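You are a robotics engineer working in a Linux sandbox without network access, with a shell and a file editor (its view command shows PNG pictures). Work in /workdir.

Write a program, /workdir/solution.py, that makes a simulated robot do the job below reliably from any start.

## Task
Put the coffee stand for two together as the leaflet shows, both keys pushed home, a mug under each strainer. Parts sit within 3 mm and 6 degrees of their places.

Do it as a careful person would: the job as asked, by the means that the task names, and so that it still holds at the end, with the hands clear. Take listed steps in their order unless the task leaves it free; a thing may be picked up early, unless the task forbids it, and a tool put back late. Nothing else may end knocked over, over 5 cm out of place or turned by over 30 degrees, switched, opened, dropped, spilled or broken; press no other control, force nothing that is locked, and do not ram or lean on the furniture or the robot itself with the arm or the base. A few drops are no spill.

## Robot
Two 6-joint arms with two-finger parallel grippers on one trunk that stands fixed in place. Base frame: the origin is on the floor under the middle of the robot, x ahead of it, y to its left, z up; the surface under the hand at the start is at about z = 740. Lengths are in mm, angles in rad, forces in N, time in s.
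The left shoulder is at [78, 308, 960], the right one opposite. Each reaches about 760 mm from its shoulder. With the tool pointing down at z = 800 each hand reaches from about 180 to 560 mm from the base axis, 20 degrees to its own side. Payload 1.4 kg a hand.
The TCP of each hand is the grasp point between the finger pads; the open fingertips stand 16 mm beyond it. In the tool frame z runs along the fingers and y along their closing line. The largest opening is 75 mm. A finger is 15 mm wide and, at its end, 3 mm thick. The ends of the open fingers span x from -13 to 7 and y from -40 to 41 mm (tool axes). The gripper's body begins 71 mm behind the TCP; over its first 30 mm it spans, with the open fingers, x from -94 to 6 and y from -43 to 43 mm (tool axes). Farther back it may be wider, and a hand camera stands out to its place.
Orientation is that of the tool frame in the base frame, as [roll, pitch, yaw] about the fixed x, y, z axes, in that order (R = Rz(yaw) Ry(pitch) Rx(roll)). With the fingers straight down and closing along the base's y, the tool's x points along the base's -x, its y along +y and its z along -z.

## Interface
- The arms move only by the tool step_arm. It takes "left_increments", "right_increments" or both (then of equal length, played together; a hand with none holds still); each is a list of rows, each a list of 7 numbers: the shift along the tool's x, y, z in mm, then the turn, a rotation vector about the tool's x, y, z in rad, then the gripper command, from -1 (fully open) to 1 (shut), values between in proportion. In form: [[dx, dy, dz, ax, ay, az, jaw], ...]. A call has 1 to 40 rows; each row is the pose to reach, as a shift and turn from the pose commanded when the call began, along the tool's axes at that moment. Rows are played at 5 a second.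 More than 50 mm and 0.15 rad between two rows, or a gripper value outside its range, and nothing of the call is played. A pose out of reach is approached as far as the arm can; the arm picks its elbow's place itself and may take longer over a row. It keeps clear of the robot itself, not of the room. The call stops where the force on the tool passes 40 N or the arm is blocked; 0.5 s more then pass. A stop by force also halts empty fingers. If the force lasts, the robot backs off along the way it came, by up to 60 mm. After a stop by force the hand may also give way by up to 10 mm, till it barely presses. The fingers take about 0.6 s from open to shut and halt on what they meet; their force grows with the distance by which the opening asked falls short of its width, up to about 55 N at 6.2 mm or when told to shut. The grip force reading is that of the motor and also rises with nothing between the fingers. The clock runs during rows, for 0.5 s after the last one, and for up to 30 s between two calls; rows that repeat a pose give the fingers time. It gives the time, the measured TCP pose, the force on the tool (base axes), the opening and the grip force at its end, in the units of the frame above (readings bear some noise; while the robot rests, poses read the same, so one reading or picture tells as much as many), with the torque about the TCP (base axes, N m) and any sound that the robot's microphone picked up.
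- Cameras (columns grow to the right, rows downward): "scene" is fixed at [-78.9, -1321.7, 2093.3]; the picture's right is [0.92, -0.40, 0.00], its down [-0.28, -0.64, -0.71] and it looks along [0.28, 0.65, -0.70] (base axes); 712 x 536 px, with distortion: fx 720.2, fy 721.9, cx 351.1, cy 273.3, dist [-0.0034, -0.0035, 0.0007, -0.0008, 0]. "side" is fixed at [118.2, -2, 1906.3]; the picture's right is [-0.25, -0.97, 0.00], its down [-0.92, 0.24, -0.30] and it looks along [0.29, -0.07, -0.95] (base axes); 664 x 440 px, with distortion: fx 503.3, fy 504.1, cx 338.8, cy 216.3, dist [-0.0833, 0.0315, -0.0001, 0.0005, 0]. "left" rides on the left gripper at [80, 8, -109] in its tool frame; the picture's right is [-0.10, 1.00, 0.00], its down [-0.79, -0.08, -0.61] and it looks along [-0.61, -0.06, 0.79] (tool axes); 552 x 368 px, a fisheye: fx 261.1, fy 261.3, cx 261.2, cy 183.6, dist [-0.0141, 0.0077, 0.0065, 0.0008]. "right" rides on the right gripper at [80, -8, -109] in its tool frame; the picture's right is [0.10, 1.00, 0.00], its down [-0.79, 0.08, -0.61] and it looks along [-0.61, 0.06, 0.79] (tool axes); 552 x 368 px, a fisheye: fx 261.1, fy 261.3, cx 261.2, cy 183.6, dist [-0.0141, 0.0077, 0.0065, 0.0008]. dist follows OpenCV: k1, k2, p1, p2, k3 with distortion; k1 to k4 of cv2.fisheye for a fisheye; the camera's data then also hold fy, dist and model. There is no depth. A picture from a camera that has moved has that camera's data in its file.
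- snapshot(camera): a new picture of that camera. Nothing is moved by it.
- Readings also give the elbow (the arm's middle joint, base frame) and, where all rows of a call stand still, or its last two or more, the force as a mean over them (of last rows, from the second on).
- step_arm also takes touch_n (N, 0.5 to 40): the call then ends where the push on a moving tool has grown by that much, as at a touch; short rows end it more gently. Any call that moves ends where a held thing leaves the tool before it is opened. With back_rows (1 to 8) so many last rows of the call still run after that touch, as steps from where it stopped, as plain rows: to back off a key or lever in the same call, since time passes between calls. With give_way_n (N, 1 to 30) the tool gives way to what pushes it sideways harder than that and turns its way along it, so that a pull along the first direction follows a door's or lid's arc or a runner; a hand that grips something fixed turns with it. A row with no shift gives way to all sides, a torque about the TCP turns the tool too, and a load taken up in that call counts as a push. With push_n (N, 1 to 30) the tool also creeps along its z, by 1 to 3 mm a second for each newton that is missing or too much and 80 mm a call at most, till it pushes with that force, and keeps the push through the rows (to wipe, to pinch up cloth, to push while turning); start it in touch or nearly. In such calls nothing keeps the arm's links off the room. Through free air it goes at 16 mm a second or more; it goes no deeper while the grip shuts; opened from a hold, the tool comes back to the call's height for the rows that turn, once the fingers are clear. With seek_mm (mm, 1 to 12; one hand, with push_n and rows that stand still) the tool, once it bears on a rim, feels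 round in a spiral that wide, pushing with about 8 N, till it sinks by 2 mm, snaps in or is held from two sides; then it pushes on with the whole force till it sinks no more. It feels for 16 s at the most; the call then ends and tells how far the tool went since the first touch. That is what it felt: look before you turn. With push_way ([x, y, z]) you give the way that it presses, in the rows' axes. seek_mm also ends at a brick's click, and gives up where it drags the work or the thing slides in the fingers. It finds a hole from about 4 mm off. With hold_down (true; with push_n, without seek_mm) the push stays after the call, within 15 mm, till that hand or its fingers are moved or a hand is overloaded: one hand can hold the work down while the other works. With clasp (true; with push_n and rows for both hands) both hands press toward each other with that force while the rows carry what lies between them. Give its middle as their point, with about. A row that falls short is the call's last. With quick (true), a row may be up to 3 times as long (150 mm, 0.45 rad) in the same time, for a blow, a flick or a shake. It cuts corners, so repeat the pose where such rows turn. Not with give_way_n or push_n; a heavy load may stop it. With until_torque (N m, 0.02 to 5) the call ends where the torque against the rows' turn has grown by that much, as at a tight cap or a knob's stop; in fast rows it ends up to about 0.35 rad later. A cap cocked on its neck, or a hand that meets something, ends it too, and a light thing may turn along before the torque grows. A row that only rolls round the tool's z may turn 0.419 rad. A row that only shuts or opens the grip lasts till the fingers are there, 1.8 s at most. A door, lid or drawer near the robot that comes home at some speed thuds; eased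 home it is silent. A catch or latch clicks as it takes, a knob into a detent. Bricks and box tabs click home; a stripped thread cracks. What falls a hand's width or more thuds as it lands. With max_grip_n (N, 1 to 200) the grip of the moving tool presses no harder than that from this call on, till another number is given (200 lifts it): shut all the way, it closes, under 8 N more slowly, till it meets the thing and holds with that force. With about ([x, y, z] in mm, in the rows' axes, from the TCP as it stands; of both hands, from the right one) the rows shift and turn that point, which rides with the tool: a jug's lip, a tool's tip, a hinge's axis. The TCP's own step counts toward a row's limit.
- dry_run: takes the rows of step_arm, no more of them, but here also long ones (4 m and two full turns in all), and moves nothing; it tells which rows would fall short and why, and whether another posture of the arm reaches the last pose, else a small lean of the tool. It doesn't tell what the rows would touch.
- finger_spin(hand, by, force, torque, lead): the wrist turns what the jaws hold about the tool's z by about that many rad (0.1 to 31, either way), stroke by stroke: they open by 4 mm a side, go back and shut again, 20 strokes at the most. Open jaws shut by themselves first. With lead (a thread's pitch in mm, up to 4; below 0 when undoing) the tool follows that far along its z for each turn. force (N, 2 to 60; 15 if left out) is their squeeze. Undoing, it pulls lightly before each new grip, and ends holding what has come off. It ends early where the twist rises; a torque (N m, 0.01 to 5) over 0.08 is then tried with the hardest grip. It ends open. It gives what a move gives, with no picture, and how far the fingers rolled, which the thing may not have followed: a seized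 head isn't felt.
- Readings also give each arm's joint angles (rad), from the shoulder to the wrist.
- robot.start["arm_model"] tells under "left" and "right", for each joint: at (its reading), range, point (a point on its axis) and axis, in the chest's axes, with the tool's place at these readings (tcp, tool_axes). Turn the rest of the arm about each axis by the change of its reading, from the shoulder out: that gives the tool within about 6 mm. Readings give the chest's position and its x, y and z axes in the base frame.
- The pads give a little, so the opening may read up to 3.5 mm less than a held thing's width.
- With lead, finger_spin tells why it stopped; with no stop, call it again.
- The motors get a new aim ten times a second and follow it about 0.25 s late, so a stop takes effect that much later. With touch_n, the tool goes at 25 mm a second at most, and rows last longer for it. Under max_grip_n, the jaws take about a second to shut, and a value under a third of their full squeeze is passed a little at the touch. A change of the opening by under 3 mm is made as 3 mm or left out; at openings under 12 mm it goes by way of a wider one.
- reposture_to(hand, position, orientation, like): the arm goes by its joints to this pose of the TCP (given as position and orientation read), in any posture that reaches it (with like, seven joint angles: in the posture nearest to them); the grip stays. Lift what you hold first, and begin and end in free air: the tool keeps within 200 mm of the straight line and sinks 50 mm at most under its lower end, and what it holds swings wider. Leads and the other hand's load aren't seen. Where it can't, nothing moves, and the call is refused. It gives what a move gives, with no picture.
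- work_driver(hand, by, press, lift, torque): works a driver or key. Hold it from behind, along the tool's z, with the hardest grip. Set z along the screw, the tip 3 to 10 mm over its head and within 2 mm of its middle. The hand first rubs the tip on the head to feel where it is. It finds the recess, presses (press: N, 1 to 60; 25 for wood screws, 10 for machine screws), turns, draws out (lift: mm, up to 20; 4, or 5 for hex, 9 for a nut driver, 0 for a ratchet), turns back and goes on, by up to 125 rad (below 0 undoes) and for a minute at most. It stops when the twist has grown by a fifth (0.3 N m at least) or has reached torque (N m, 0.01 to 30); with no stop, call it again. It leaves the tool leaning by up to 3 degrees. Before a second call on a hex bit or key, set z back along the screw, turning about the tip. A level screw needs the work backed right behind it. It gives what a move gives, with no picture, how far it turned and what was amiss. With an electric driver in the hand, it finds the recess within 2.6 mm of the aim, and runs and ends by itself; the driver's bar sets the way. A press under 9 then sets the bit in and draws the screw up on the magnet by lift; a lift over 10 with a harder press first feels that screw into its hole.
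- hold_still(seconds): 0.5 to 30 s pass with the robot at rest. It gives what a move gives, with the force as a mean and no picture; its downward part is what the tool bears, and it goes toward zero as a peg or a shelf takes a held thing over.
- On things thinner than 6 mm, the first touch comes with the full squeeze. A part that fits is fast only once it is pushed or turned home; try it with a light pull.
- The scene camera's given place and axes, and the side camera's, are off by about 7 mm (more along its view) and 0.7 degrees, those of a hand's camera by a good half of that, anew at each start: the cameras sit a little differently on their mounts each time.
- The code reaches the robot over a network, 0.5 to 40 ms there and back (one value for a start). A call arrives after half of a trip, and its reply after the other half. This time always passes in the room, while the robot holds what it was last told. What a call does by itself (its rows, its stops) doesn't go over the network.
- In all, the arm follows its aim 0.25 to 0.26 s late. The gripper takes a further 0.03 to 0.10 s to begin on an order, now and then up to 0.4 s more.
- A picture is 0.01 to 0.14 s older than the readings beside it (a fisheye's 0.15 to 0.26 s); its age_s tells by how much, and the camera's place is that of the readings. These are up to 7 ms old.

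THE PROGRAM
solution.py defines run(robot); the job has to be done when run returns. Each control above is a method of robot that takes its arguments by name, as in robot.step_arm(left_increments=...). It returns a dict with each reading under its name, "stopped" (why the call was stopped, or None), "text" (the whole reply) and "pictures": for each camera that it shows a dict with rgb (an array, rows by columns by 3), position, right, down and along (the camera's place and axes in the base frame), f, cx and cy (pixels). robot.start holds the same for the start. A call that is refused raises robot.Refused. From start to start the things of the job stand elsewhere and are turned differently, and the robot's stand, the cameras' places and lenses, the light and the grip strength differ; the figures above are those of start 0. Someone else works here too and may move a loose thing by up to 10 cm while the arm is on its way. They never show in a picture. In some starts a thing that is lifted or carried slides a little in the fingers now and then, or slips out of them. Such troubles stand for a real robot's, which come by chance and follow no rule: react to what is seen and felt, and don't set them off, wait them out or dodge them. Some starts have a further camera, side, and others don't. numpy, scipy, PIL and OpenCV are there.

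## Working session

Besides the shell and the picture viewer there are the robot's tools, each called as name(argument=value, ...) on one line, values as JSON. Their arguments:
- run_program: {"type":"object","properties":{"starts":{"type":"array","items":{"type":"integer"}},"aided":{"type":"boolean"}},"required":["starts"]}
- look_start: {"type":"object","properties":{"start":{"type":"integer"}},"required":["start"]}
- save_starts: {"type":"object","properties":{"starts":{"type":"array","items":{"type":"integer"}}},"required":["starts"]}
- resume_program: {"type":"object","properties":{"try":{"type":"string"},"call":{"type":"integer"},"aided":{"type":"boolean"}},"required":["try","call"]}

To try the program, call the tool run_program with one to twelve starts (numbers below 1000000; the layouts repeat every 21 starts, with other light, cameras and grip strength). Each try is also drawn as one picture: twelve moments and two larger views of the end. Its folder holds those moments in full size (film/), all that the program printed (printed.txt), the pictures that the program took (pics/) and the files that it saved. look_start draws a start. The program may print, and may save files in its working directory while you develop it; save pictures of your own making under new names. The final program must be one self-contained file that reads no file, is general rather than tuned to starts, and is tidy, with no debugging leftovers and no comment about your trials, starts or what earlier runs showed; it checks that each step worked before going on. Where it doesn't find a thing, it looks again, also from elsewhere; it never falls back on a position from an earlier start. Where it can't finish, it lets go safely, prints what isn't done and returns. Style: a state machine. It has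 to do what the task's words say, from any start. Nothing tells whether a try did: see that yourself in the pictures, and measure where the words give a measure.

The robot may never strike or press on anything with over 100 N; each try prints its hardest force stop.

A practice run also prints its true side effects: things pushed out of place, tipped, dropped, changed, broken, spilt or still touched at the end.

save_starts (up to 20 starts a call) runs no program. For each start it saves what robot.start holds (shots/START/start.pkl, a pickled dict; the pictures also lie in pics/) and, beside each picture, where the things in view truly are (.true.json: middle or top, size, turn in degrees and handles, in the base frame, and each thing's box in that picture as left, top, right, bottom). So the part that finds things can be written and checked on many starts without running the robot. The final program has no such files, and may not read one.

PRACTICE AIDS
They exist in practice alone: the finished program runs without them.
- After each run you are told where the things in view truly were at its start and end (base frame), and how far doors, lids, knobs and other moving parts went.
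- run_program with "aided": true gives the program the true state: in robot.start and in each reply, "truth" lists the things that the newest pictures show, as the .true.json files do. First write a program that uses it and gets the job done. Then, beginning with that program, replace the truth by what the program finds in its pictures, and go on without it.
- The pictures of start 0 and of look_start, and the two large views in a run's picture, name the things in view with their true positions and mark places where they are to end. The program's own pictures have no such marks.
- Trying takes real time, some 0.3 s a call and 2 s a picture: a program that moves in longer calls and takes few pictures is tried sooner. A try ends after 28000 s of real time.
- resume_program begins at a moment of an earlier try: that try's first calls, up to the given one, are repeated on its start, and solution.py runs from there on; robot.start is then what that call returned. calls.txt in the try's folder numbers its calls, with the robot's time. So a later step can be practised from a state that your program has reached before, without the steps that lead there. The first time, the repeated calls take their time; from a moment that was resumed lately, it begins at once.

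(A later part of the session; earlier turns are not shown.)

```bash
cd /workdir; cat src/h_arm.py; cat src/g_plan.py
```

```text
# --------------------------------------------------------------------------------------------------- motion

class Trouble(Exception):
    """A step didn't work out."""


def between(start, end, shares):
    step = to_twist(inverse(start) @ end)
    return start @ from_twist(np.multiply.outer(shares, step))


class Arm:
    """Moves one arm. Its joints are soft, so fine moves are corrected by the readings as they go."""

    def __init__(self, robot, world, hand):
        self.robot, self.world, self.hand, self.limb = robot, world, hand, world.limbs[hand]
        self.aim, self.gap, self.goal = self.limb.reading, self.limb.gap, None

    def send(self, aims, gaps=None):
        """Commands these poses, a row each, and openings with them. Tells whether all were played."""
        gaps = np.full(len(aims), self.gap) if gaps is None else gaps
        rows = np.c_[to_twist(inverse(self.aim) @ aims), np.clip(1 - gaps / 37.5, -1, 1)]
        reply = self.robot.step_arm(**{self.hand + "_increments": rows.tolist()})
        self.world.read(reply)
        played = not reply["stopped"] and "as far as the arm can" not in reply["text"]
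        self.aim, self.gap, self.goal = aims[-1] if played else self.limb.reading, gaps[-1], None
        return played

    def play(self, aims):
        played = self.send(aims)
        if self.limb.held and not self.grips():
            raise Trouble(f"the {self.limb.held.name} has left the fingers")
        if not played:
            raise Trouble(f"the {self.hand} arm was stopped")

    def grips(self):
        return self.limb.gap > self.limb.grasp.widths / 2 - 1

    def rest(self):
        self.play(self.aim[None])

    def set_gap(self, gap):
        if abs(self.gap - gap) > 1.5:
            self.send(np.repeat([self.aim], 3, 0), np.full(3, gap))

    def pinch(self, step, gap):
        """Closes to an opening while the tool makes a step, squeezes, and eases off again. Gives the least gap."""
        shares = np.minimum(np.arange(1, 19) / 14, 1)
        gaps = self.gap + shares * (gap - self.gap) - 8 * (np.arange(18) >= 14)
        self.send(between(self.aim, self.aim @ step, shares), gaps)
        least = self.limb.gap
        self.send(np.repeat([self.aim], 18, 0), np.minimum(least + np.repeat(np.arange(-3, 15, 3.2), 3), 75))
        return least

    def first_in_reach(self, *goals):
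        return next((goal for goal in goals if self.limb.linkage.reach(goal)[1] > 0.03), goals[-1])

    def travel(self, goal, scene):
        """Takes the tool through free space to a pose; the closer the quarters, the slower."""
        linkage = self.limb.linkage
        angles, room = linkage.reach(goal)
        tries = ((22, np.inf), (18, 200), (12, 100), (8, 100)) if room > 0 else ()
        found = next(filter(None, (route(self.limb, scene, angles, *terms) for terms in tries)), None)
        if not found:
            raise Trouble(f"the {self.hand} arm has no free way")
        path, clearance = loft(linkage.true_angles, found[0]), found[1]
        tools = forward(self.hand, path)[0]
        distance, angle = apart(tools[:-1], tools[1:])
        effort = np.r_[0, np.cumsum(np.maximum(distance / 42, angle / 6.2) / (clearance / 24).clip(0.3, 1))]
        marks = np.linspace(0, effort[-1], int(effort[-1]) + 2)[1:]
        aims = np.array([linkage.reading_at(angles) for angles in np.stack([np.interp(marks, effort, q) for q in path.T], 1)])
        aims = np.concatenate([between(self.aim, self.limb.reading, [0.5]), aims])
        for some in np.array_split(aims, len(aims) // 21 + 1):
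            self.play(some)

    def nudge(self, goal, rows=1, gain=0.7):
        """Commands the step from the last goal to a new one near by, and a share of what the tool still lacked."""
        linkage, reading = self.limb.linkage, self.limb.reading
        start = reading if self.goal is None else between(self.goal, reading, gain)
        target = linkage.reading_at(linkage.reach(goal)[0])
        angles = backward(self.hand, self.aim @ inverse(start) @ target)[0]
        aim = forward(self.hand, angles.clip(LOWEST + 0.005, HIGHEST - 0.005))[0]
        distance, angle = apart(self.aim, aim)
        rows = int(max(rows, distance / 15 + 1, angle / 4 + 1))
        self.play(between(self.aim, aim, np.arange(1, rows + 1) / rows))
        self.goal = target

    def settle(self, goal, within, point=(0, 0, 0), way=np.zeros(3)):
        """Corrects the tool's pose until a point that rides with it is within so many mm, or more along a way."""
        for _ in range(5):
            error = carry(self.limb.pose, [point])[0] - carry(goal, [point])[0]
            if length(error - 0.7 * way * (error @ way)) < within and apart(self.limb.pose, goal)[1] < 0.7 * within:
                break
            self.nudge(goal, 2)

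    def glide(self, goal, stride=12):
        """Goes straight to a pose in short steps."""
        start = self.limb.pose
        count = int(apart(start, goal)[0] / stride) + 1
        for step in between(start, goal, np.arange(1, count + 1) / count):
            self.nudge(step)

    def press(self, goal, way, point, gates=(), guided=-np.inf, end=-5, lead=11):
        """Creeps along a direction through a pose until something holds the tool back, and then eases off.

        Before each gate, a distance from the pose, it waits for a point that rides with the tool to come into line.
        Over the last guided mm the work leads the tool sideways, and the push may be firmer. The command runs ahead
        of the tool by the lead at most. Gives the distance by which the point stopped short.
        """
        def lack():
            return carry(goal, [point])[0] - carry(self.limb.pose, [point])[0]

        ahead, touching, least, waits = 0, self.aim, lack() @ way, 0
        while ahead < (18 if end < 0 and least < guided else lead) and least > end:
            if least < guided:
                goal = pose(way * (lack() @ way)) @ between(self.limb.pose, pose(-way * (lack() @ way)) @ goal, 0.7)
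            short, stride = lack() @ way, 3.5
            if any(-1 < short - gate < 5 for gate in gates):
                stride = 2 * (waits > 6 or ahead > 4 or length(lack() - short * way) < 0.7)
            waits = (waits + (not stride)) * (stride < 3)
            if self.goal is not None:
                self.goal = pose(way * ((self.limb.reading - self.goal)[:3, 3] @ way)) @ self.goal
            self.nudge(pose(way * (stride - short)) @ goal, gain=0.5)
            moved, least = least - lack() @ way, min(least, lack() @ way)
            ahead = max(0, ahead + stride - 2.5 * max(moved, 0))
            if ahead < 4.2:
                touching = self.aim
        self.play(between(self.aim, touching, [0.5, 1]))
        return least


# ------------------------------------------------------------------------------------------------- planning

FAR = 30.0


class Scene:
    """What an arm has to keep clear of: the table, shapes at their poses, and balls."""

    def __init__(self, things, balls=()):
        self.shapes = [(thing.shape, thing.pose) for thing in things] + [(TRUNK, pose())]
        self.balls, self.floor, self.leeway = balls, TABLE, 0.0

    def clearance(self, balls):
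        """The free room round each ball, as far as FAR."""
        centres, radii = balls[..., :3].reshape(-1, 3), balls[..., 3].ravel()
        room = np.minimum(centres[:, Z] - self.floor, FAR + radii)
        for shape, placed in self.shapes:
            corners, near = carry(placed, shape.corners), np.arange(len(centres))
            middle, half = (corners.max(0) + corners.min(0)) / 2, np.ptp(corners, axis=0) / 2
            for axis in (Y, X, Z):
                near = near[np.abs(centres[near, axis] - middle[axis]) < half[axis] + room[near]]
            room[near] = np.minimum(room[near], shape.distance(carry(inverse(placed), centres[near])))
        if len(self.balls):
            room = np.minimum(room, (cdist(centres, self.balls[:, :3]) - self.balls[:, 3]).min(1))
        return (room - radii).reshape(balls.shape[:-1])


def posture_costs(linkage, scene, tools, in_hand):
    """How awkward poses of the tool are, by the room left to joints, fingers and arm; infinite where there is none."""
    angles, room = linkage.reach(tools)
    costs = np.full(len(tools), np.inf)
    good = np.flatnonzero(room > 0.05 - 0.035 * scene.leeway)
    for some in np.array_split(good, len(good) // 1000 + 1) if len(good) else ():
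        balls = arm_balls(linkage.hand, angles[some], in_hand[some] if in_hand.ndim == 3 else in_hand)
        clearance = scene.clearance(place_balls(linkage.stance, balls))
        fingers, rest = clearance[:, :len(FINGER_BALLS)].min(1), clearance[:, len(FINGER_BALLS):].min(1)
        cost = 0.1 / room[some].clip(0.03) + 2 / fingers.clip(1, 7) + 10 / rest.clip(1, 25)
        costs[some] = np.where((fingers > 1.5 - scene.leeway) & (rest > 6 - 4 * scene.leeway), cost, np.inf)
    return costs


def route(limb, scene, goal, margin, stride):
    """True joint angles, close together, from where the arm is to the goal, with the clearance at each; or None.

    The way keeps a margin, except near its ends, and prefers legs that are shorter than the stride.
    """
    linkage, in_hand = limb.linkage, limb.hand_and_load()

    def measure(angles):
        return scene.clearance(place_balls(linkage.stance, arm_balls(limb.hand, angles, in_hand))).min(-1)

    ends = np.array([linkage.true_angles, goal])
    tools, spare = forward(limb.hand, ends)[0], measure(ends)

    def wanted(angles):
        away = length(forward(limb.hand, angles)[0][:, None, :3, 3] - tools[:, :3, 3])
        return np.minimum((spare - 2 + 0.15 * away).min(1), margin)

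    raised = flat(shift(*grid((0, -50, -110), (-50, 0, 50), (30, 70, 130, 200)))[:, None] @ tools)
    raised, room = backward(limb.hand, raised)
    folded = np.repeat(ends, 18, 0)
    folded[:, 1:4] = np.tile(np.radians(np.transpose(grid((-20, 5, 30), (60, 100, 140), (20, 70)))), (2, 1))
    nodes = loft(ends, raised[room > 0.1], folded)
    pairs = nodes[RANDOM.integers(len(nodes), size=(2, 150))]
    mixed = pairs[0] + RANDOM.random((150, 6)) * (pairs[1] - pairs[0]) + RANDOM.normal(size=(150, 6)) * 0.25
    nodes = loft(nodes, mixed.clip(LOWEST + [0, 0.2, 0.5, 0.2, 0.3, 0.1], HIGHEST - [0, 0.2, 0.3, 0.2, 0.3, 0.1]))
    nodes = nodes[measure(nodes) > wanted(nodes)]
    travel = cdist(*[nodes * [450, 450, 350, 260, 220, 130]] * 2)
    weights, checked = travel * (1 + travel / stride) + 30, {}
    while len(checked) < 250:
        _, parents = dijkstra(weights, indices=1, return_predecessors=True)
        if parents[0] < 0:
            break
        legs, at = [], 0
        while at != 1:
            leg = at, parents[at]
            if leg not in checked:
                angles = np.linspace(*nodes[list(leg)], int(travel[leg] / 14) + 2)[1:]
                checked[leg] = angles, measure(angles)
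                if (checked[leg][1] < wanted(angles)).any():
                    weights[leg] = weights[leg[::-1]] = np.inf
                    break
            legs.append(checked[leg])
            at = parents[at]
        else:
            return tuple(map(np.concatenate, zip(*legs)))
    return None


@dataclass
class Move:
    """A hand takes a part by a grasp to a goal: its seat, a stop on the way, or the other hand's grasp."""
    cost: float
    hand: str
    grasp: Grasps
    ending: str
    goal: np.ndarray
    taker: Grasps = None


def exit_costs(linkage, scene, tools, grasps):
    """For grasps at these poses: the cost of the first of the EXITS that is free, and which one that is."""
    costs, chosen = np.full(len(tools), np.inf), np.zeros(len(tools), int)
    for index, way in enumerate(EXITS):
        left = np.flatnonzero((costs > 2 + 0.1 * index) & grasps.exits[:, index])
        worst = np.zeros(len(left))
        for share in (1, 0.6, 0.25):
            balls = hand_balls(linkage.hand, grasps.openings[left])
            worst = np.maximum(worst, posture_costs(linkage, scene, tools[left] @ pose(share * way), balls))
            better = worst + 0.1 * index < costs[left]
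            left, worst = left[better], worst[better]
        costs[left], chosen[left] = worst + 0.1 * index, index
    return costs, chosen


def shortlist(costs, count):
    """Marks a varied choice of the cheaper ones among finite costs."""
    chosen = np.argsort(costs + RANDOM.exponential(2, costs.shape), None)[:count]
    return np.isin(np.arange(costs.size), chosen).reshape(costs.shape) & np.isfinite(costs)


class Planner:
    """Finds the first move of the cheapest chain that takes a part from where it is to one of some seats."""
    STOP, HAND_OVER = 2.5, 3.0

    def __init__(self, world, part, scene, avoided=()):
        self.world, self.part, self.kind, self.scene = world, part, part.kind, scene
        self.grasps = self.kind.grasps
        holder = world.holder(part)
        if holder:
            self.grasps += replace(holder.grasp, tools=inverse(part.frame.local))[None]
            self.taking = np.full((2, len(self.grasps)), np.inf)
            self.taking[HANDS.index(holder.hand), -1] = 0
        else:
            self.taking = self.costs(part.pose[None], (0, 0, world.lift(part)))[0]
        for hand, tool in avoided:
            distance, angle = apart(self.grasps.tools, tool)
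            self.taking[HANDS.index(hand), (distance < 15) & (angle < 20)] += 2

    def costs(self, placements, way, wanted=True):
        """For each placement, hand and grasp: the cost of coming in open and of leaving along a way, or back."""
        result = np.full((len(placements), 2, len(self.grasps)), np.inf, np.float32)
        for side, hand in enumerate(HANDS):
            linkage = self.world.limbs[hand].linkage
            place, index = np.nonzero(np.broadcast_to(wanted, result.shape)[:, side])
            tools = placements[place] @ self.grasps.tools[index]
            ways, worst = np.broadcast_to(way, (len(placements), 3))[place], np.zeros(len(place))
            left = np.flatnonzero(linkage.reach(tools)[1] > 0)
            for share in (0, 1, 0.4) if np.any(way) else (0,):
                balls = hand_balls(hand, (self.grasps.widths if share else self.grasps.openings)[index[left]])
                cost = posture_costs(linkage, self.scene, pose(share * ways[left]) @ tools[left], balls)
                worst[left] = np.maximum(worst[left], cost)
                left = left[np.isfinite(cost)]
            leaving = exit_costs(linkage, self.scene, tools[left], self.grasps[index[left]])[0]
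            result[place[left], side, index[left]] = np.maximum(worst[left], leaving)
        return result + np.float32(self.grasps.costs)

    def cheapest(self, costs, goals, ending):
        total = costs + self.taking
        goal, side, grasp = np.unravel_index(total.argmin(), total.shape)
        return Move(total.min(), HANDS[side], self.grasps[grasp], ending, goals[goal])

    def plan(self, seats, stops, stop_first=False):
        """The first move, or None. Stops are places where the part can be put down and taken anew."""
        twins = self.kind.twins[:1] if len(self.kind.twins) > 2 else self.kind.twins
        seats = flat(seats[:, None] @ self.kind.twins)
        ways = seats[:, :3, :3] @ self.kind.entry
        direct = self.costs(seats, ways, shortlist(self.taking, 300 if len(twins) < len(self.kind.twins) else 9999))
        best = self.cheapest(direct + (np.inf if stop_first else 0), seats, "seat")
        if best.cost > self.taking.min() + self.STOP + 3.5:
            some = slice(None, None, len(self.kind.twins) // len(twins))
            to_go = self.costs(seats[some], ways[some]).min(0)
            if not stop_first:
                best = min(best, self.hand_over(self.taking, to_go)[0], key=lambda move: move.cost)
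            for extra in (0, 250) if len(stops) and np.isfinite(to_go).any() else ():
                wanted = shortlist(self.taking, 70) | shortlist(to_go, 70) | shortlist(np.zeros(to_go.shape), extra)
                stopping, onward = self.costs(stops, (0, 0, self.world.lift(self.part)), wanted), to_go
                for _ in range(3):
                    via = stopping + (stopping + onward).min((1, 2))[:, None, None] + self.STOP
                    onward = np.minimum(onward, via.min(0))
                best = min(best, self.cheapest(via, stops, "stop"), key=lambda move: move.cost)
                if np.isfinite(best.cost):
                    break
            if not np.isfinite(best.cost) and not stop_first:
                best = self.hand_over(self.taking, self.hand_over(np.zeros(to_go.shape), to_go, 120)[1])[0]
        return best if np.isfinite(best.cost) else None

    def hand_over(self, so_far, to_go, count=40):
        """The cheapest move that passes the part, in the air, from grasps with these costs so far to grasps with
        these still to go; and for each giving grasp the cost of going on in that way."""
        best, grasps, onward = Move(np.inf, "", None, "hand", None), self.grasps, np.full(to_go.shape, np.inf)
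        spots = shift(*grid((300, 380), (-110, 0, 110), (1000, 1080)))
        goals = spots[RANDOM.integers(len(spots), size=300)] @ pose(axes=Rotation.random(300, RANDOM).as_matrix())
        goals = goals @ pose(-self.kind.shape.middle)
        goals = goals[self.scene.clearance(place_balls(goals, self.kind.shape.skin)).min(1) > 25]
        for side, hand in enumerate(HANDS):
            givers, takers = np.flatnonzero(shortlist(so_far[side], count)), np.flatnonzero(shortlist(to_go[1 - side], 40))
            if not len(givers) or not len(takers):
                continue
            giving = place_balls(grasps.tools[givers], hand_balls(hand, grasps.openings[givers]))
            taking = place_balls(grasps.tools[takers], hand_balls(OTHER[hand], grasps.openings[takers]))
            gaps = np.array([gap_between(balls, taking) for balls in giving])
            wanted = np.zeros(to_go.shape, bool)
            wanted[side, givers], wanted[1 - side, takers] = gaps.max(1) > 10, gaps.max(0) > 10
            costs = self.costs(goals, (0, 0, 0), wanted)
            total = ((costs[:, side] + so_far[side])[:, givers, None] + self.HAND_OVER
                     + (costs[:, 1 - side] + to_go[1 - side])[:, None, takers]
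                     + np.where(gaps > 10, 20 / gaps.clip(1, 40), np.inf))
            onward[side, givers] = total.min((0, 2))
            for index in np.argsort(total, None)[:200]:
                goal, giver, taker = np.unravel_index(index, total.shape)
                move = Move(total.flat[index], hand, grasps[givers[giver]], "hand", goals[goal], grasps[takers[taker]])
                if move.cost < best.cost and self.arms_apart(move):
                    best = move
        return best, onward

    def arms_apart(self, move):
        """Whether the arms keep clear of each other while the one comes in for a part and the other leaves it."""
        def balls(hand, grasp, share):
            linkage = self.world.limbs[hand].linkage
            angles = linkage.reach(move.goal @ grasp.tools @ pose(share * EXITS[grasp.exits.argmax()]))[0]
            return place_balls(linkage.stance, arm_balls(hand, angles, hand_balls(hand, grasp.openings)))

        for first, second in ((0, 0), (0, 0.5), (0, 1), (0.5, 0), (1, 0)):
            giving, taking = balls(move.hand, move.grasp, first), balls(OTHER[move.hand], move.taker, second)
            rest = len(FINGER_BALLS)
            if gap_between(giving, taking) < 10 or gap_between(giving[rest:], taking[rest:]) < 30:
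                return False
        return True


def gap_between(balls, others):
    """The least gap between some balls and each stack of others."""
    gaps = cdist(others[..., :3].reshape(-1, 3), balls[:, :3]) - balls[:, 3]
    return (gaps.min(1).reshape(others.shape[:-1]) - others[..., 3]).min(-1)


def vantages(world, hand, scene, points, beside=None):
    """Poses of the tool, best first, from which its camera shows some points; if asked, across another's view."""
    limb, middle, size = world.limbs[hand], points.mean(0), length(np.ptp(points, axis=0))
    yaw, pitch, roll, way = grid(np.arange(0, 360, 20), (0, 20, 40, 60, 80), (-90, -45, 0, 45, 90), (50, 100, 160, 230))
    tools = pointing(middle, yaw, pitch, roll) @ shift(-35, 0, -way)
    in_hand = hand_balls(hand, 75.0) + [0, 0, 0, 12]
    costs = posture_costs(limb.linkage, scene, tools, in_hand) + np.abs(way - 50 - size / 4) / 60
    eyes = (tools @ limb.camera.local)[:, :3, 3]
    sights = unit(eyes - middle)
    costs += 2 * np.abs(sights[:, Z] - (0.8 if beside is None else 0.5)) + RANDOM.random(len(costs)) * 0.7
    if beside is not None:
        costs += 4 * np.abs(sights @ unit(beside - middle)) ** 2
    best = np.argsort(costs)[:min(60, np.isfinite(costs).sum())]
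    shapes = [(thing.shape, thing.pose) for thing in world.present()]
    blockers, points = Blockers(shapes, world.limbs[OTHER[hand]].balls()), RANDOM.permutation(points)[:60]
    hidden = np.array([blockers.hide(eyes[index], points + 25 * sights[index]).mean() for index in best])
    return tools[best[np.argsort(costs[best] + 5 * hidden)]]
```

```bash
cd /workdir; cat src/f_parts.py; cat src/e_world.py
```

```text
# ---------------------------------------------------------------------------------------------------- parts

@dataclass
class Grasps:
    """Poses of the tool in a part's frame. Each has the width that it holds, the opening to come with, a cost,
    and for each of the EXITS whether the open hand gets clear of the part that way."""
    tools: np.ndarray
    widths: np.ndarray
    openings: np.ndarray
    costs: np.ndarray
    exits: np.ndarray

    def __getitem__(self, chosen):
        return Grasps(*(values[chosen] for values in vars(self).values()))

    def __add__(self, other):
        return Grasps(*map(np.concatenate, zip(vars(self).values(), vars(other).values())))

    def __len__(self):
        return len(self.tools)


EXITS = np.array([rotation(Y, np.radians(angle))[:, Z] * -way for way in (58, 38) for angle in (0, 35, 70, -35)])


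def pinches(frames, width, opening, cost=0.0, depths=(0,), tilts=np.arange(0, 360, 5)):
    """Grasps that close along the y axes of some frames, from all round, with their middles so far along the pads."""
    tilt, roll, depth = grid(tilts, (0, 180), depths)
    tools = flat(flat(frames)[:, None] @ (turn(Y, tilt) @ turn(Z, roll) @ shift(1.5, 0, -depth)))
    costs = np.add.outer(np.broadcast_to(cost, len(flat(frames))), 0.06 * (depth - min(depths))).ravel()
    ones = np.ones(len(tools))
    return Grasps(tools, width * ones, opening * ones, costs, np.ones((len(tools), len(EXITS)), bool))


@dataclass(eq=False)
class Kind:
    """A kind of part."""
    name: str
    shape: Shape
    mass: float              # in kg
    rests: np.ndarray        # how it may lie over the table's top; the usual way comes first
    twins: np.ndarray        # the turns that leave it the same
    lookalikes: np.ndarray   # the turns that leave it nearly the same
    entry: tuple             # where it sets out for its seat, in its own frame
    engagement: float        # how far it still has to go when it meets the seat's rim
    candidates: Grasps
    snug: bool = False       # whether its seat guides it
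    host: str = "base"       # the part that its seat goes by
    short: float = 0         # how far from home the fingers have to leave it

    @cached_property
    def grasps(self):
        """The candidates whose open hand can come in clear of the part."""
        def clear(grasps, offset, least):
            balls = place_balls(grasps.tools @ pose(offset), hand_balls("left", grasps.openings))
            room = self.shape.distance(balls[..., :3]) - balls[..., 3]
            return (room.min(1) > least) & (room[:, len(FINGER_BALLS):].min(1) > 8)

        kept = []
        for some in np.array_split(np.arange(len(self.candidates)), len(self.candidates) // 500 + 1):
            grasps = self.candidates[some]
            grasps = grasps[clear(grasps, (0, 0, 0), 1.8)]
            for index, way in enumerate(EXITS):
                for share, least in ((1, 10), (0.2, 1.8), (0.5, 1.8)):
                    left = np.flatnonzero(grasps.exits[:, index])
                    grasps.exits[left, index] = clear(grasps[left], share * way, least)
            kept.append(grasps[grasps.exits.any(1)])
        return sum(kept[1:], kept[0])


ALL_ROUND = turn(Z, np.arange(0, 360, 15))
BOTH_WAYS = turn(Z, [0, 180])
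CROSSWISE = turn(Z, 90)
FROM_ABOVE = np.arange(120, 241, 5)
POST_HOLDS = np.arange(40, 190, 24)
ENDS = np.array(SIDES)
SAME = pose()[None]
ANY_WAY = turn(Z, np.arange(0, 360, 5))
KINDS = {kind.name: kind for kind in (
    Kind("dish", DISH, 0.06, rests=SAME, twins=ALL_ROUND, lookalikes=SAME, entry=(0, 0, 22), engagement=5,
         candidates=pinches(shift(z=14) @ ALL_ROUND[:12], 70, 75, 0, (8, 11))
         + pinches(ALL_ROUND @ shift(0, 33, 13), 4, 26, 1.5, (10,), FROM_ABOVE)),
    Kind("mug", MUG, 0.08, rests=SAME, twins=SAME, lookalikes=ANY_WAY, entry=(0, 0, 30), engagement=12,
         candidates=pinches(shift(z=[38, 50])[:, None] @ ALL_ROUND[:12], 56, 74)
         + pinches(ALL_ROUND @ shift(0, 26.5, 56), 4, 26, 1.5, (6,), FROM_ABOVE)),
    Kind("post", POST, 0.12, rests=shift(z=9) @ turn(Y, [-90]), twins=BOTH_WAYS,
         lookalikes=shift(z=[0, 215, 234]) @ turn(X, [0, 180, 180]), entry=(0, 0, 36), engagement=20,
         candidates=pinches(shift(z=POST_HOLDS), 50, 68, np.abs(POST_HOLDS - 112) / 120, (10, 13))
         + pinches(shift(z=POST_HOLDS) @ CROSSWISE, 18, 45, np.abs(POST_HOLDS - 112) / 120), snug=True),
    Kind("board", BOARD, 0.18, rests=shift(z=[0, 12]), twins=SAME, lookalikes=BOTH_WAYS, entry=(0, 0, 55), engagement=39,
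         candidates=pinches(shift(z=7) @ CROSSWISE, 40, 60, 0, (4, 8, 13))
         + pinches(shift(ENDS * 125.5, 0, 7) @ CROSSWISE, 65, 75, 1.5, (4, 8, 13))
         + pinches(shift(*grid(ENDS * CUP_X, ENDS * 46, [7])), 18, 42, 1.5, (4, 8, 13)), snug=True),
    Kind("key", KEY, 0.01, rests=SAME, twins=SAME, lookalikes=BOTH_WAYS, entry=(-27, 0, 0), engagement=13,
         candidates=pinches(shift([-16, -20], 0, 12), 18, 36, [0, 0.2], (6, 10))
         + pinches(shift(-16, 0, 12) @ turn(Z, [-42, 42]), 24, 42, 1.5, (6, 10))
         + pinches(shift(z=5) @ CROSSWISE, 48, 66, 2, (12, 14))
         + pinches(shift(4, 0, 7), 8, 28, 0.7, (10, 13)), snug=True, host="post", short=17),
    Kind("crest", CREST, 0.02, rests=shift(z=[4]), twins=BOTH_WAYS, lookalikes=SAME, entry=(0, 0, 25), engagement=12,
         candidates=pinches(shift([0, -20, 20, -32, 32], 0, [54, 48, 48, 34, 34]), 8, 30, [0, 0.2, 0.2, 0.5, 0.5], (0, 7)),
         snug=True, host="board"),
    Kind("strainer", STRAINER, 0.03, rests=shift(z=[27]), twins=SAME, lookalikes=ANY_WAY, entry=(0, 0, 82), engagement=40,
         candidates=pinches(shift(0, [-60, -72], 84)[:, None] @ turn(Y, np.arange(0, 180, 10)) @ CROSSWISE, 12, 36, 0,
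                            (6,), np.arange(0, 360, 10)), host="board"))}

# In the frame of a key's seat: pinches of its head against the tenon. They lean, so that the inner fingertip is
# over the blade and the outer one low on the head. They begin wide open and farther out, so that the inner finger
# stays by the tenon while the outer one pushes.
PINCH_LINE = shift(6, 0, 22.5) @ turn(Y, -9)
KEY_PINCHES = pinches(PINCH_LINE @ shift(-15) @ CROSSWISE, 29.5, 46, 0, (13,), np.arange(100, 261, 10))
KEY_PINCHES.costs += 2 * (1 + KEY_PINCHES.tools[:, Z, Z])
KEY_REACHES = replace(KEY_PINCHES, tools=pose(-17.5 * PINCH_LINE[:3, X]) @ KEY_PINCHES.tools,
                      openings=np.full(len(KEY_PINCHES), 75.0))

# The leaflet's steps: each part's seat in the frame of the base, whose y axis points to the back.
FOOT, SHELF = 13.0, 222.0
STEPS = (
    ("dish", shift(ENDS * CUP_X, 0, 28)),
    ("mug", shift(ENDS * CUP_X, 0, 32) @ turn(Z, -90)),
    ("post", shift(ENDS * POST_X, 0, FOOT)),
    ("board", shift(z=[SHELF - 14])),
    ("key", BOTH_WAYS @ shift(-POST_X, 0, SHELF)),
    ("crest", shift(0, [CREST_Y], SHELF - 12)),
    ("strainer", shift(ENDS * CUP_X, 0, SHELF - 70)))

# ---------------------------------------------------------------------------------------------------- world

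class Thing:
    """A part of the stand or a fixture. Its status: missing, fixed, loose, held or fitted."""

    def __init__(self, name, shape, belief):
        self.name, self.shape, self.kind, self.status = name, shape, KINDS.get(name), "missing"
        self.frame, self.confirmed, self.looks = Frame(belief, pose(), np.zeros(6)), False, 0
        self.hints = []  # poses near which it may well be when it is missing

    def put(self, status, local, sigmas, parent=None):
        self.status = status
        self.frame.put(local, sigmas, parent, self.shape.middle)

    @property
    def pose(self):
        return self.frame.pose

    @property
    def points(self):
        return carry(self.pose, self.shape.skin[:, :3])

    def lose(self, *hints):
        self.hints, self.status = list(hints), "missing"


class Limb:
    """What is known of one arm: its linkage, its camera, its fingers and what they hold."""

    def __init__(self, belief, hand, reply):
        self.hand, self.held, self.grasp = hand, None, None
        self.linkage = Linkage(belief, hand, np.zeros(6))
        self.fingers = [Thing("finger", shape, belief) for shape in FINGERS]
        self.read(reply)
        mount = inverse(self.reading) @ camera_pose(reply["pictures"][hand])
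        self.camera = Frame(belief, mount, spread((3.5, 2.5, 4.5), 0.4), self.linkage)

    def read(self, reply):
        axes = Rotation.from_euler("xyz", reply[self.hand + "_orientation"]).as_matrix()
        self.reading = pose(reply[self.hand + "_position"], axes)
        self.gap = reply[self.hand + "_finger_gap"]
        self.force = np.array(reply[self.hand + "_contact_force"])
        self.linkage.moved_to(backward(self.hand, self.reading)[0])
        for side, finger in zip(SIDES, self.fingers):
            finger.put("fixed", shift(y=side * self.gap / 2), spread(0.15, 0.1), self.linkage)

    @property
    def pose(self):
        return self.linkage.pose

    def unload(self):
        self.held, self.linkage.load = None, (0.0, np.zeros(3))

    def hand_and_load(self):
        load = [place_balls(self.held.frame.local, self.held.shape.skin)] if self.held else []
        return loft(hand_balls(self.hand, self.gap), *load)

    def balls(self):
        linkage = self.linkage
        return place_balls(linkage.stance, arm_balls(self.hand, linkage.true_angles, hand_balls(self.hand, self.gap)))


GOOD_FIT = 0.45
WITHIN_REACH = np.any([length(PLAN - waist[:2]) < 840 for waist in WAIST.values()], 0)
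FIT_FLOOR = np.diag(spread(0.2, 0.15) ** 2)


class World:
    """The things and the arms as they are believed to be, and how pictures correct that."""

    def __init__(self, reply):
        self.belief = Belief()
        self.limbs = {hand: Limb(self.belief, hand, reply) for hand in HANDS}
        self.cameras = {hand: limb.camera for hand, limb in self.limbs.items()}
        for name, picture in reply["pictures"].items():
            if name not in HANDS:
                self.cameras[name] = Frame(self.belief, camera_pose(picture), spread((4, 4, 7), 0.5))
        self.table, self.used = np.zeros((2, *PLAN.shape[:2]), np.uint8)  # its top, and where the things came
        self.things, self.still = [], False

    def read(self, reply):
        self.still = False
        for limb in self.limbs.values():
            limb.read(reply)

    def add(self, name, shape):
        self.things.append(Thing(name, shape, self.belief))
        return self.things[-1]

    def present(self):
        return [thing for thing in self.things if thing.status != "missing"]

    def named(self, name):
        return [thing for thing in self.things if thing.name == name]

    def holder(self, part):
        return next((limb for limb in self.limbs.values() if limb.held is part), None)

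    def add_fixtures(self):
        """Turns the base's frame to the back, and adds the rests that the board, crest and strainers came on."""
        base, crest, strainers = self.named("base")[0], self.named("crest")[0], self.named("strainer")
        if (base.pose[:3, 3] - [60, 0, 0]) @ base.pose[:3, Y] < 0:
            base.frame.rename(turn(Z, 180))
        base.status = self.named("leaflet")[0].status = "fixed"
        fill(self.used, loft(*[thing.points for thing in self.present()]), 1)
        self.add("battens", BATTENS).put("fixed", pose(), np.zeros(6), base.frame)
        first, second = (part.pose[:3, 3] for part in strainers)
        rack = pose((first + second) / 2 - [0, 0, 27], rotation(Z, np.arctan2(*(second - first)[1::-1])))
        for name, shape, placed, parts in (("rack", RACK, rack, strainers), ("holder", HOLDER, crest.pose @ shift(z=-4), [crest])):
            fixture = self.add(name, shape)
            fixture.put("fixed", placed, spread((4, 4, 0.5), (0.2, 0.2, 1.5)))
            for part in parts:
                part.put("loose", inverse(placed) @ part.pose, spread((1.5, 1.5, 0.5), (1, 1, 3)), fixture.frame)

    def guess_strainer(self):
        """The strainers come side by side, so the one that is found tells where to look for the other."""
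        for found, other in itertools.permutations(self.named("strainer")):
            if found.status == "loose" and other.status == "missing" and not self.named("rack"):
                other.hints = list(found.pose @ shift(ENDS * 95))

    def hold(self, limb, part, grasp):
        """Notes that a hand has shut on a part, which lines that up with the pads."""
        if self.holder(part):
            self.holder(part).unload()
        astray = to_twist(inverse(limb.pose) @ part.pose @ grasp.tools)
        local = from_twist(astray * [1, 0, 1, 0, 1, 0]) @ inverse(grasp.tools)
        limb.held, limb.grasp, limb.linkage.load = part, grasp, (part.kind.mass, carry(local, [part.shape.middle])[0])
        part.put("held", local, spread(0.5, 1.5), limb.linkage)

    def loosen(self, part, share=1.0):
        """Allows for a part's having slid or turned between the pads."""
        part.frame.shake(share * spread((3, 0.7, 3), (2, 5, 2)), inverse(part.frame.local)[:3, 3])

    def in_plain_sight(self, view, thing):
        """Whether most of a thing's outline should show in a view."""
        relative = inverse(view.frame.pose) @ thing.pose
        outline = thing.shape.edges[facing(thing.shape.edges, relative)[0]]
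        shown = visible_edges(view, thing.shape, relative, self.blockers(view.frame)(thing), 0.05)
        return facing(shown, relative)[0].sum() > 0.5 * len(outline)

    def judge(self, view, thing, fit):
        """Confirms a loose thing that fits from near by. One that doesn't fit is doubted, and then given up."""
        close = view.fisheye and apart(thing.pose, view.frame.pose)[0] < 330 + thing.shape.radius
        if fit.quality < GOOD_FIT:
            if (close or not view.fisheye) and thing.kind and self.in_plain_sight(view, thing):
                if close or not thing.confirmed:
                    thing.lose(thing.pose)
                thing.confirmed, thing.looks = False, 0
        elif close and not thing.confirmed and fit.points > 20:
            if merit(view, thing.shape, thing.pose, fit, self.blockers(view.frame)(thing), 1) < 0.25:
                thing.lose()
            else:
                thing.confirmed = not thing.kind or self.turn_right(view, thing) > 4

    def lift(self, part):
        """How far a part has to rise to be clear of what it rests on or in."""
        raised = part.status == "loose" and part.name == "board" and part.pose[Z, 3] > TABLE + 100
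        return 55 if raised else {"strainer": 84, "crest": 30}.get(part.name, 24)

    def stops(self, part):
        """Where a part can be put down for a while: a strainer or the crest in its rest, others on the table."""
        others = [thing for thing in self.present() if thing is not part and thing.status != "held"]
        if part.name == "strainer":
            stops = flat(self.named("rack")[0].pose @ shift(ENDS * 47.5, 0, 27)[:, None] @ ALL_ROUND)
            scene = Scene([thing for thing in others if thing.name != "rack"])
            return stops[scene.clearance(place_balls(stops, part.shape.skin)).min(1) > 4]
        if part.name == "crest":
            return self.named("holder")[0].pose @ shift(z=4) @ BOTH_WAYS
        free = self.table & cv2.dilate(self.used, np.ones((35, 35)))
        for corners in [carry(thing.pose, thing.shape.corners) for thing in others] + TRUNK.solids:
            fill(free, corners, 0)
        room = cv2.distanceTransform(free, cv2.DIST_L2, 5) * CELL
        rest = part.kind.rests[0]
        rest = shift(*-carry(rest, [part.shape.middle])[0, :2]) @ rest
        near = np.min([length(PLAN - waist[:2]) for waist in WAIST.values()], 0) < 540
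        spots = RANDOM.permutation(PLAN[(room > 40) & near])[:8000]
        stops = shift(*spots.T, TABLE) @ turn(Z, RANDOM.uniform(0, 360, len(spots))) @ rest
        rows, columns = cells(carry(stops, part.shape.skin[::3, :3])).T
        return stops[room[rows, columns].min(0) > 28][:260]

    def blockers(self, camera):
        """Everything that can hide something from a camera frame, as a function of the thing that is looked at."""
        solids, balls = self.present(), []
        extra = []
        for limb in self.limbs.values():
            if camera is limb.camera:
                solids += limb.fingers
                extra.append((PALM, limb.pose))
                balls.append(limb.balls()[-14:-3])
            else:
                balls.append(limb.balls() + [0, 0, 0, 3])
        placed = {thing: (thing.shape, thing.pose) for thing in solids}
        return lambda target: Blockers([item for thing, item in placed.items() if thing is not target] + extra,
                                       loft(*balls))

    def relative(self, view, thing):
        """A thing's pose in the camera's frame, and how a twist of it there depends on the belief."""
        placed = thing.pose
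        rows = adjoint(inverse(placed)) @ (thing.frame.jacobian() - view.frame.jacobian())
        return inverse(view.frame.pose) @ placed, rows

    def observe(self, view, things):
        """Fits these things to a picture and learns from it. Gives the fits of those that should show."""
        before = self.belief.mean.copy(), self.belief.covariance.copy()
        for _ in range(3):
            blockers, camera = self.blockers(view.frame), inverse(view.frame.pose)
            shown = {thing: visible_edges(view, thing.shape, camera @ thing.pose, blockers(thing), 3)
                     for thing in things}
            shown = {thing: edges for thing, edges in sorted(shown.items(), key=lambda item: -len(item[1]))
                     if len(edges) >= 12}
            resting = {thing: edges for thing, edges in shown.items() if thing.status != "held"}
            guessed = self.align(view, resting)
            blockers = self.blockers(view.frame)
            fits = {thing: self.measure(view, thing, blockers(thing)) for thing in shown}
            agreeing = sum(fits[thing].points for thing in resting if fits[thing].quality > GOOD_FIT)
            if not guessed or agreeing > 0.5 * sum(map(len, resting.values())):
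                return fits
            self.belief.mean, self.belief.covariance = (values.copy() for values in before)
        blockers = self.blockers(view.frame)
        return {thing: self.measure(view, thing, blockers(thing)) for thing in shown if thing not in resting}

    def align(self, view, shown):
        """Where the camera's pose is still rough, matches all things at once. Tells whether it did."""
        if not shown:
            return False
        anchor = min(shown, key=lambda thing: np.trace(self.belief.about(self.relative(view, thing)[1])[:3, :3]))
        relative, rows = self.relative(view, anchor)
        edges = Edges.joined([edges.moved(inverse(anchor.pose) @ thing.pose) for thing, edges in shown.items()])
        rates, covariance = pixel_rates(view, edges.points, relative).reshape(-1, 6), self.belief.about(rows)
        normal = rates.T @ rates / len(edges)
        if np.trace(normal @ covariance) < 4 ** 2:
            return False
        self.belief.learn(rows, normal, normal @ search(view, edges, relative, covariance), FIT_FLOOR)
        return True

    def measure(self, view, thing, blockers):
        relative, rows = self.relative(view, thing)
        covariance = self.belief.about(rows) + FIT_FLOOR
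        edges = visible_edges(view, thing.shape, relative, blockers, 3)
        fit = fit_edges(view, thing.shape, relative, covariance, blockers, search(view, edges, relative, covariance))
        if fit.quality > GOOD_FIT and len(edges) > 3:
            # A thing's distance is judged by its size in the picture, which is the rougher the smaller it is.
            sight = edges.points.mean(0) - inverse(relative)[:3, 3]
            depth = np.r_[0.4 * sight / length(edges.points.std(0)), np.zeros(3)]
            self.belief.learn(rows, fit.information, fit.pull, FIT_FLOOR + np.outer(depth, depth))
        return fit

    def map_table(self, view):
        """Adds what the view shows of the table's top, within the arms' reach, to the plan of it."""
        wood = (view.from_above(view.likeness["table"], TABLE) > 0.45) & WITHIN_REACH
        wood = cv2.morphologyEx(np.uint8(wood), cv2.MORPH_OPEN, np.ones((9, 9))) | self.table
        if wood.any():
            self.table = cv2.fillConvexPoly(wood, cv2.convexHull(cv2.findNonZero(wood)), 1)

    def unexplained(self, view):
        """The pixels that no known thing accounts for."""
        mask = np.ones(view.rgb.shape[:2], np.uint8)
        solids = [carry(thing.pose, corners) for thing in self.present()
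                  for corners in thing.shape.solids[:thing.shape.clear]]
        for limb in self.limbs.values():
            if view.frame is limb.camera:
                solids += [carry(finger.pose, corners) for finger in limb.fingers for corners in finger.shape.solids]
            else:
                solids += [row[:3] + (row[3] + 10) * np.r_[np.eye(3), -np.eye(3)] for row in limb.balls()]
        for corners in solids + TRUNK.solids * (not view.fisheye):
            pixels = view.pixels(carry(inverse(view.frame.pose), corners))
            if view.shows(pixels).any():
                cv2.fillConvexPoly(mask, cv2.convexHull(pixels.round().astype(np.int32)), 0)
        return mask

    def find(self, view, thing, rests, least):
        """Searches a picture for a missing thing, and takes it as found where a sighting has the least merit."""
        shape, blockers, mask = thing.shape, self.blockers(view.frame)(thing), self.unexplained(view)
        play = spread((5, 5, 5), (1, 1, 6)) if thing.name in ("board", "leaflet") else spread((5, 5, 0.4), (0.2, 0.2, 6))
        best = least, None, None, None
        for placed in sightings(view, shape, rests, self.table, mask):
            placed, fit = settle(view, shape, placed, play, blockers)
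            if fit.quality > GOOD_FIT:
                worth = merit(view, shape, placed, fit, blockers, mask) * grounding(view, shape, placed, blockers)
                best = max(best, (worth, placed, fit, play * [12, 12, 1, 1, 1, 1]), key=lambda entry: entry[0])
        for hint in thing.hints if view.fisheye else ():
            placed, fit = settle(view, shape, hint, spread((7, 7, 3), (4, 4, 8)), blockers)
            if fit.quality > GOOD_FIT and fit.points > 30 and not self.taken(thing, placed):
                worth = 0.8 * merit(view, shape, placed, fit, blockers, 1)
                best = max(best, (worth, placed, fit, spread((9, 9, 3), 4)), key=lambda entry: entry[0])
        _, placed, fit, sigmas = best
        if fit:
            thing.put("loose", placed, sigmas)
            self.belief.learn(self.relative(view, thing)[1], fit.information, np.zeros(6), FIT_FLOOR)
            thing.confirmed, thing.looks = False, 0

    def taken(self, thing, placed):
        """Whether another thing of the same kind is known to be at a pose."""
        return any(other.name == thing.name and apart(other.pose, placed)[0] < 15 for other in self.present())

    def turn_right(self, view, thing, trust=0):
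        """Turns a thing to that one of its lookalike poses which a picture bears out best. Tells by how much."""
        blockers, turns = self.blockers(view.frame)(thing), thing.kind.lookalikes
        support = np.r_[trust, np.zeros(len(turns) - 1)]
        for index, placed in enumerate(inverse(view.frame.pose) @ thing.pose @ turns):
            edges = visible_edges(view, thing.shape, placed, blockers, 0.3)
            pixels, normals, steps = view.project(edges, placed)
            support[index] += steps @ (view.pick(view.edge_map(3), view.direction(normals), pixels) - 0.4)
        best = support.argmax()
        if apart(turns[best], pose())[1] > 7:
            frame = thing.frame
            thing.put(thing.status, frame.local @ turns[best], spread((3, 3, 1), (0.5, 0.5, 4)), frame.parent)
            self.measure(view, thing, blockers)
        return support[best] - support[apart(turns[best], turns)[1] > 20].max(initial=-np.inf)


def settle(view, shape, placed, sigmas, blockers):
    """Fits a shape near a pose, without learning from it."""
    relative, covariance = inverse(view.frame.pose) @ placed, pivoted(placed, shape.middle, sigmas)
    start = search(view, visible_edges(view, shape, relative, blockers, 3), relative, covariance)
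    fit = fit_edges(view, shape, relative, covariance, blockers, start)
    return placed @ from_twist(fit.twist), fit


def merit(view, shape, placed, fit, blockers, unexplained):
    """How strongly a view bears out a fitted shape, by its edges and its colour."""
    camera, points = view.frame.pose, carry(placed, shape.body)
    pixels = view.pixels(carry(inverse(camera), points))
    seen = view.shows(pixels) & ~blockers.hide(camera[:3, 3], points)
    if not seen.any():
        return 0
    colour = view.pick((view.likeness[shape.colour] * unexplained)[None], 0, pixels[seen]).mean()
    return np.sqrt(seen.mean()) * fit.quality * min(1, colour / 0.6)


def grounding(view, shape, placed, blockers):
    """How much of the table's colour shows round a shape's outline."""
    relative = inverse(view.frame.pose) @ placed
    edges = visible_edges(view, shape, relative, blockers, 3)
    outline, normals, _ = view.project(edges[facing(edges, relative)[0]], relative)
    ground = view.likeness["table"] + view.likeness["teak"] * (shape is STRAINER)
    return min(1, 0.2 + view.pick(ground[None], 0, outline + 5 * normals).mean() / 0.35) if len(outline) else 0
```

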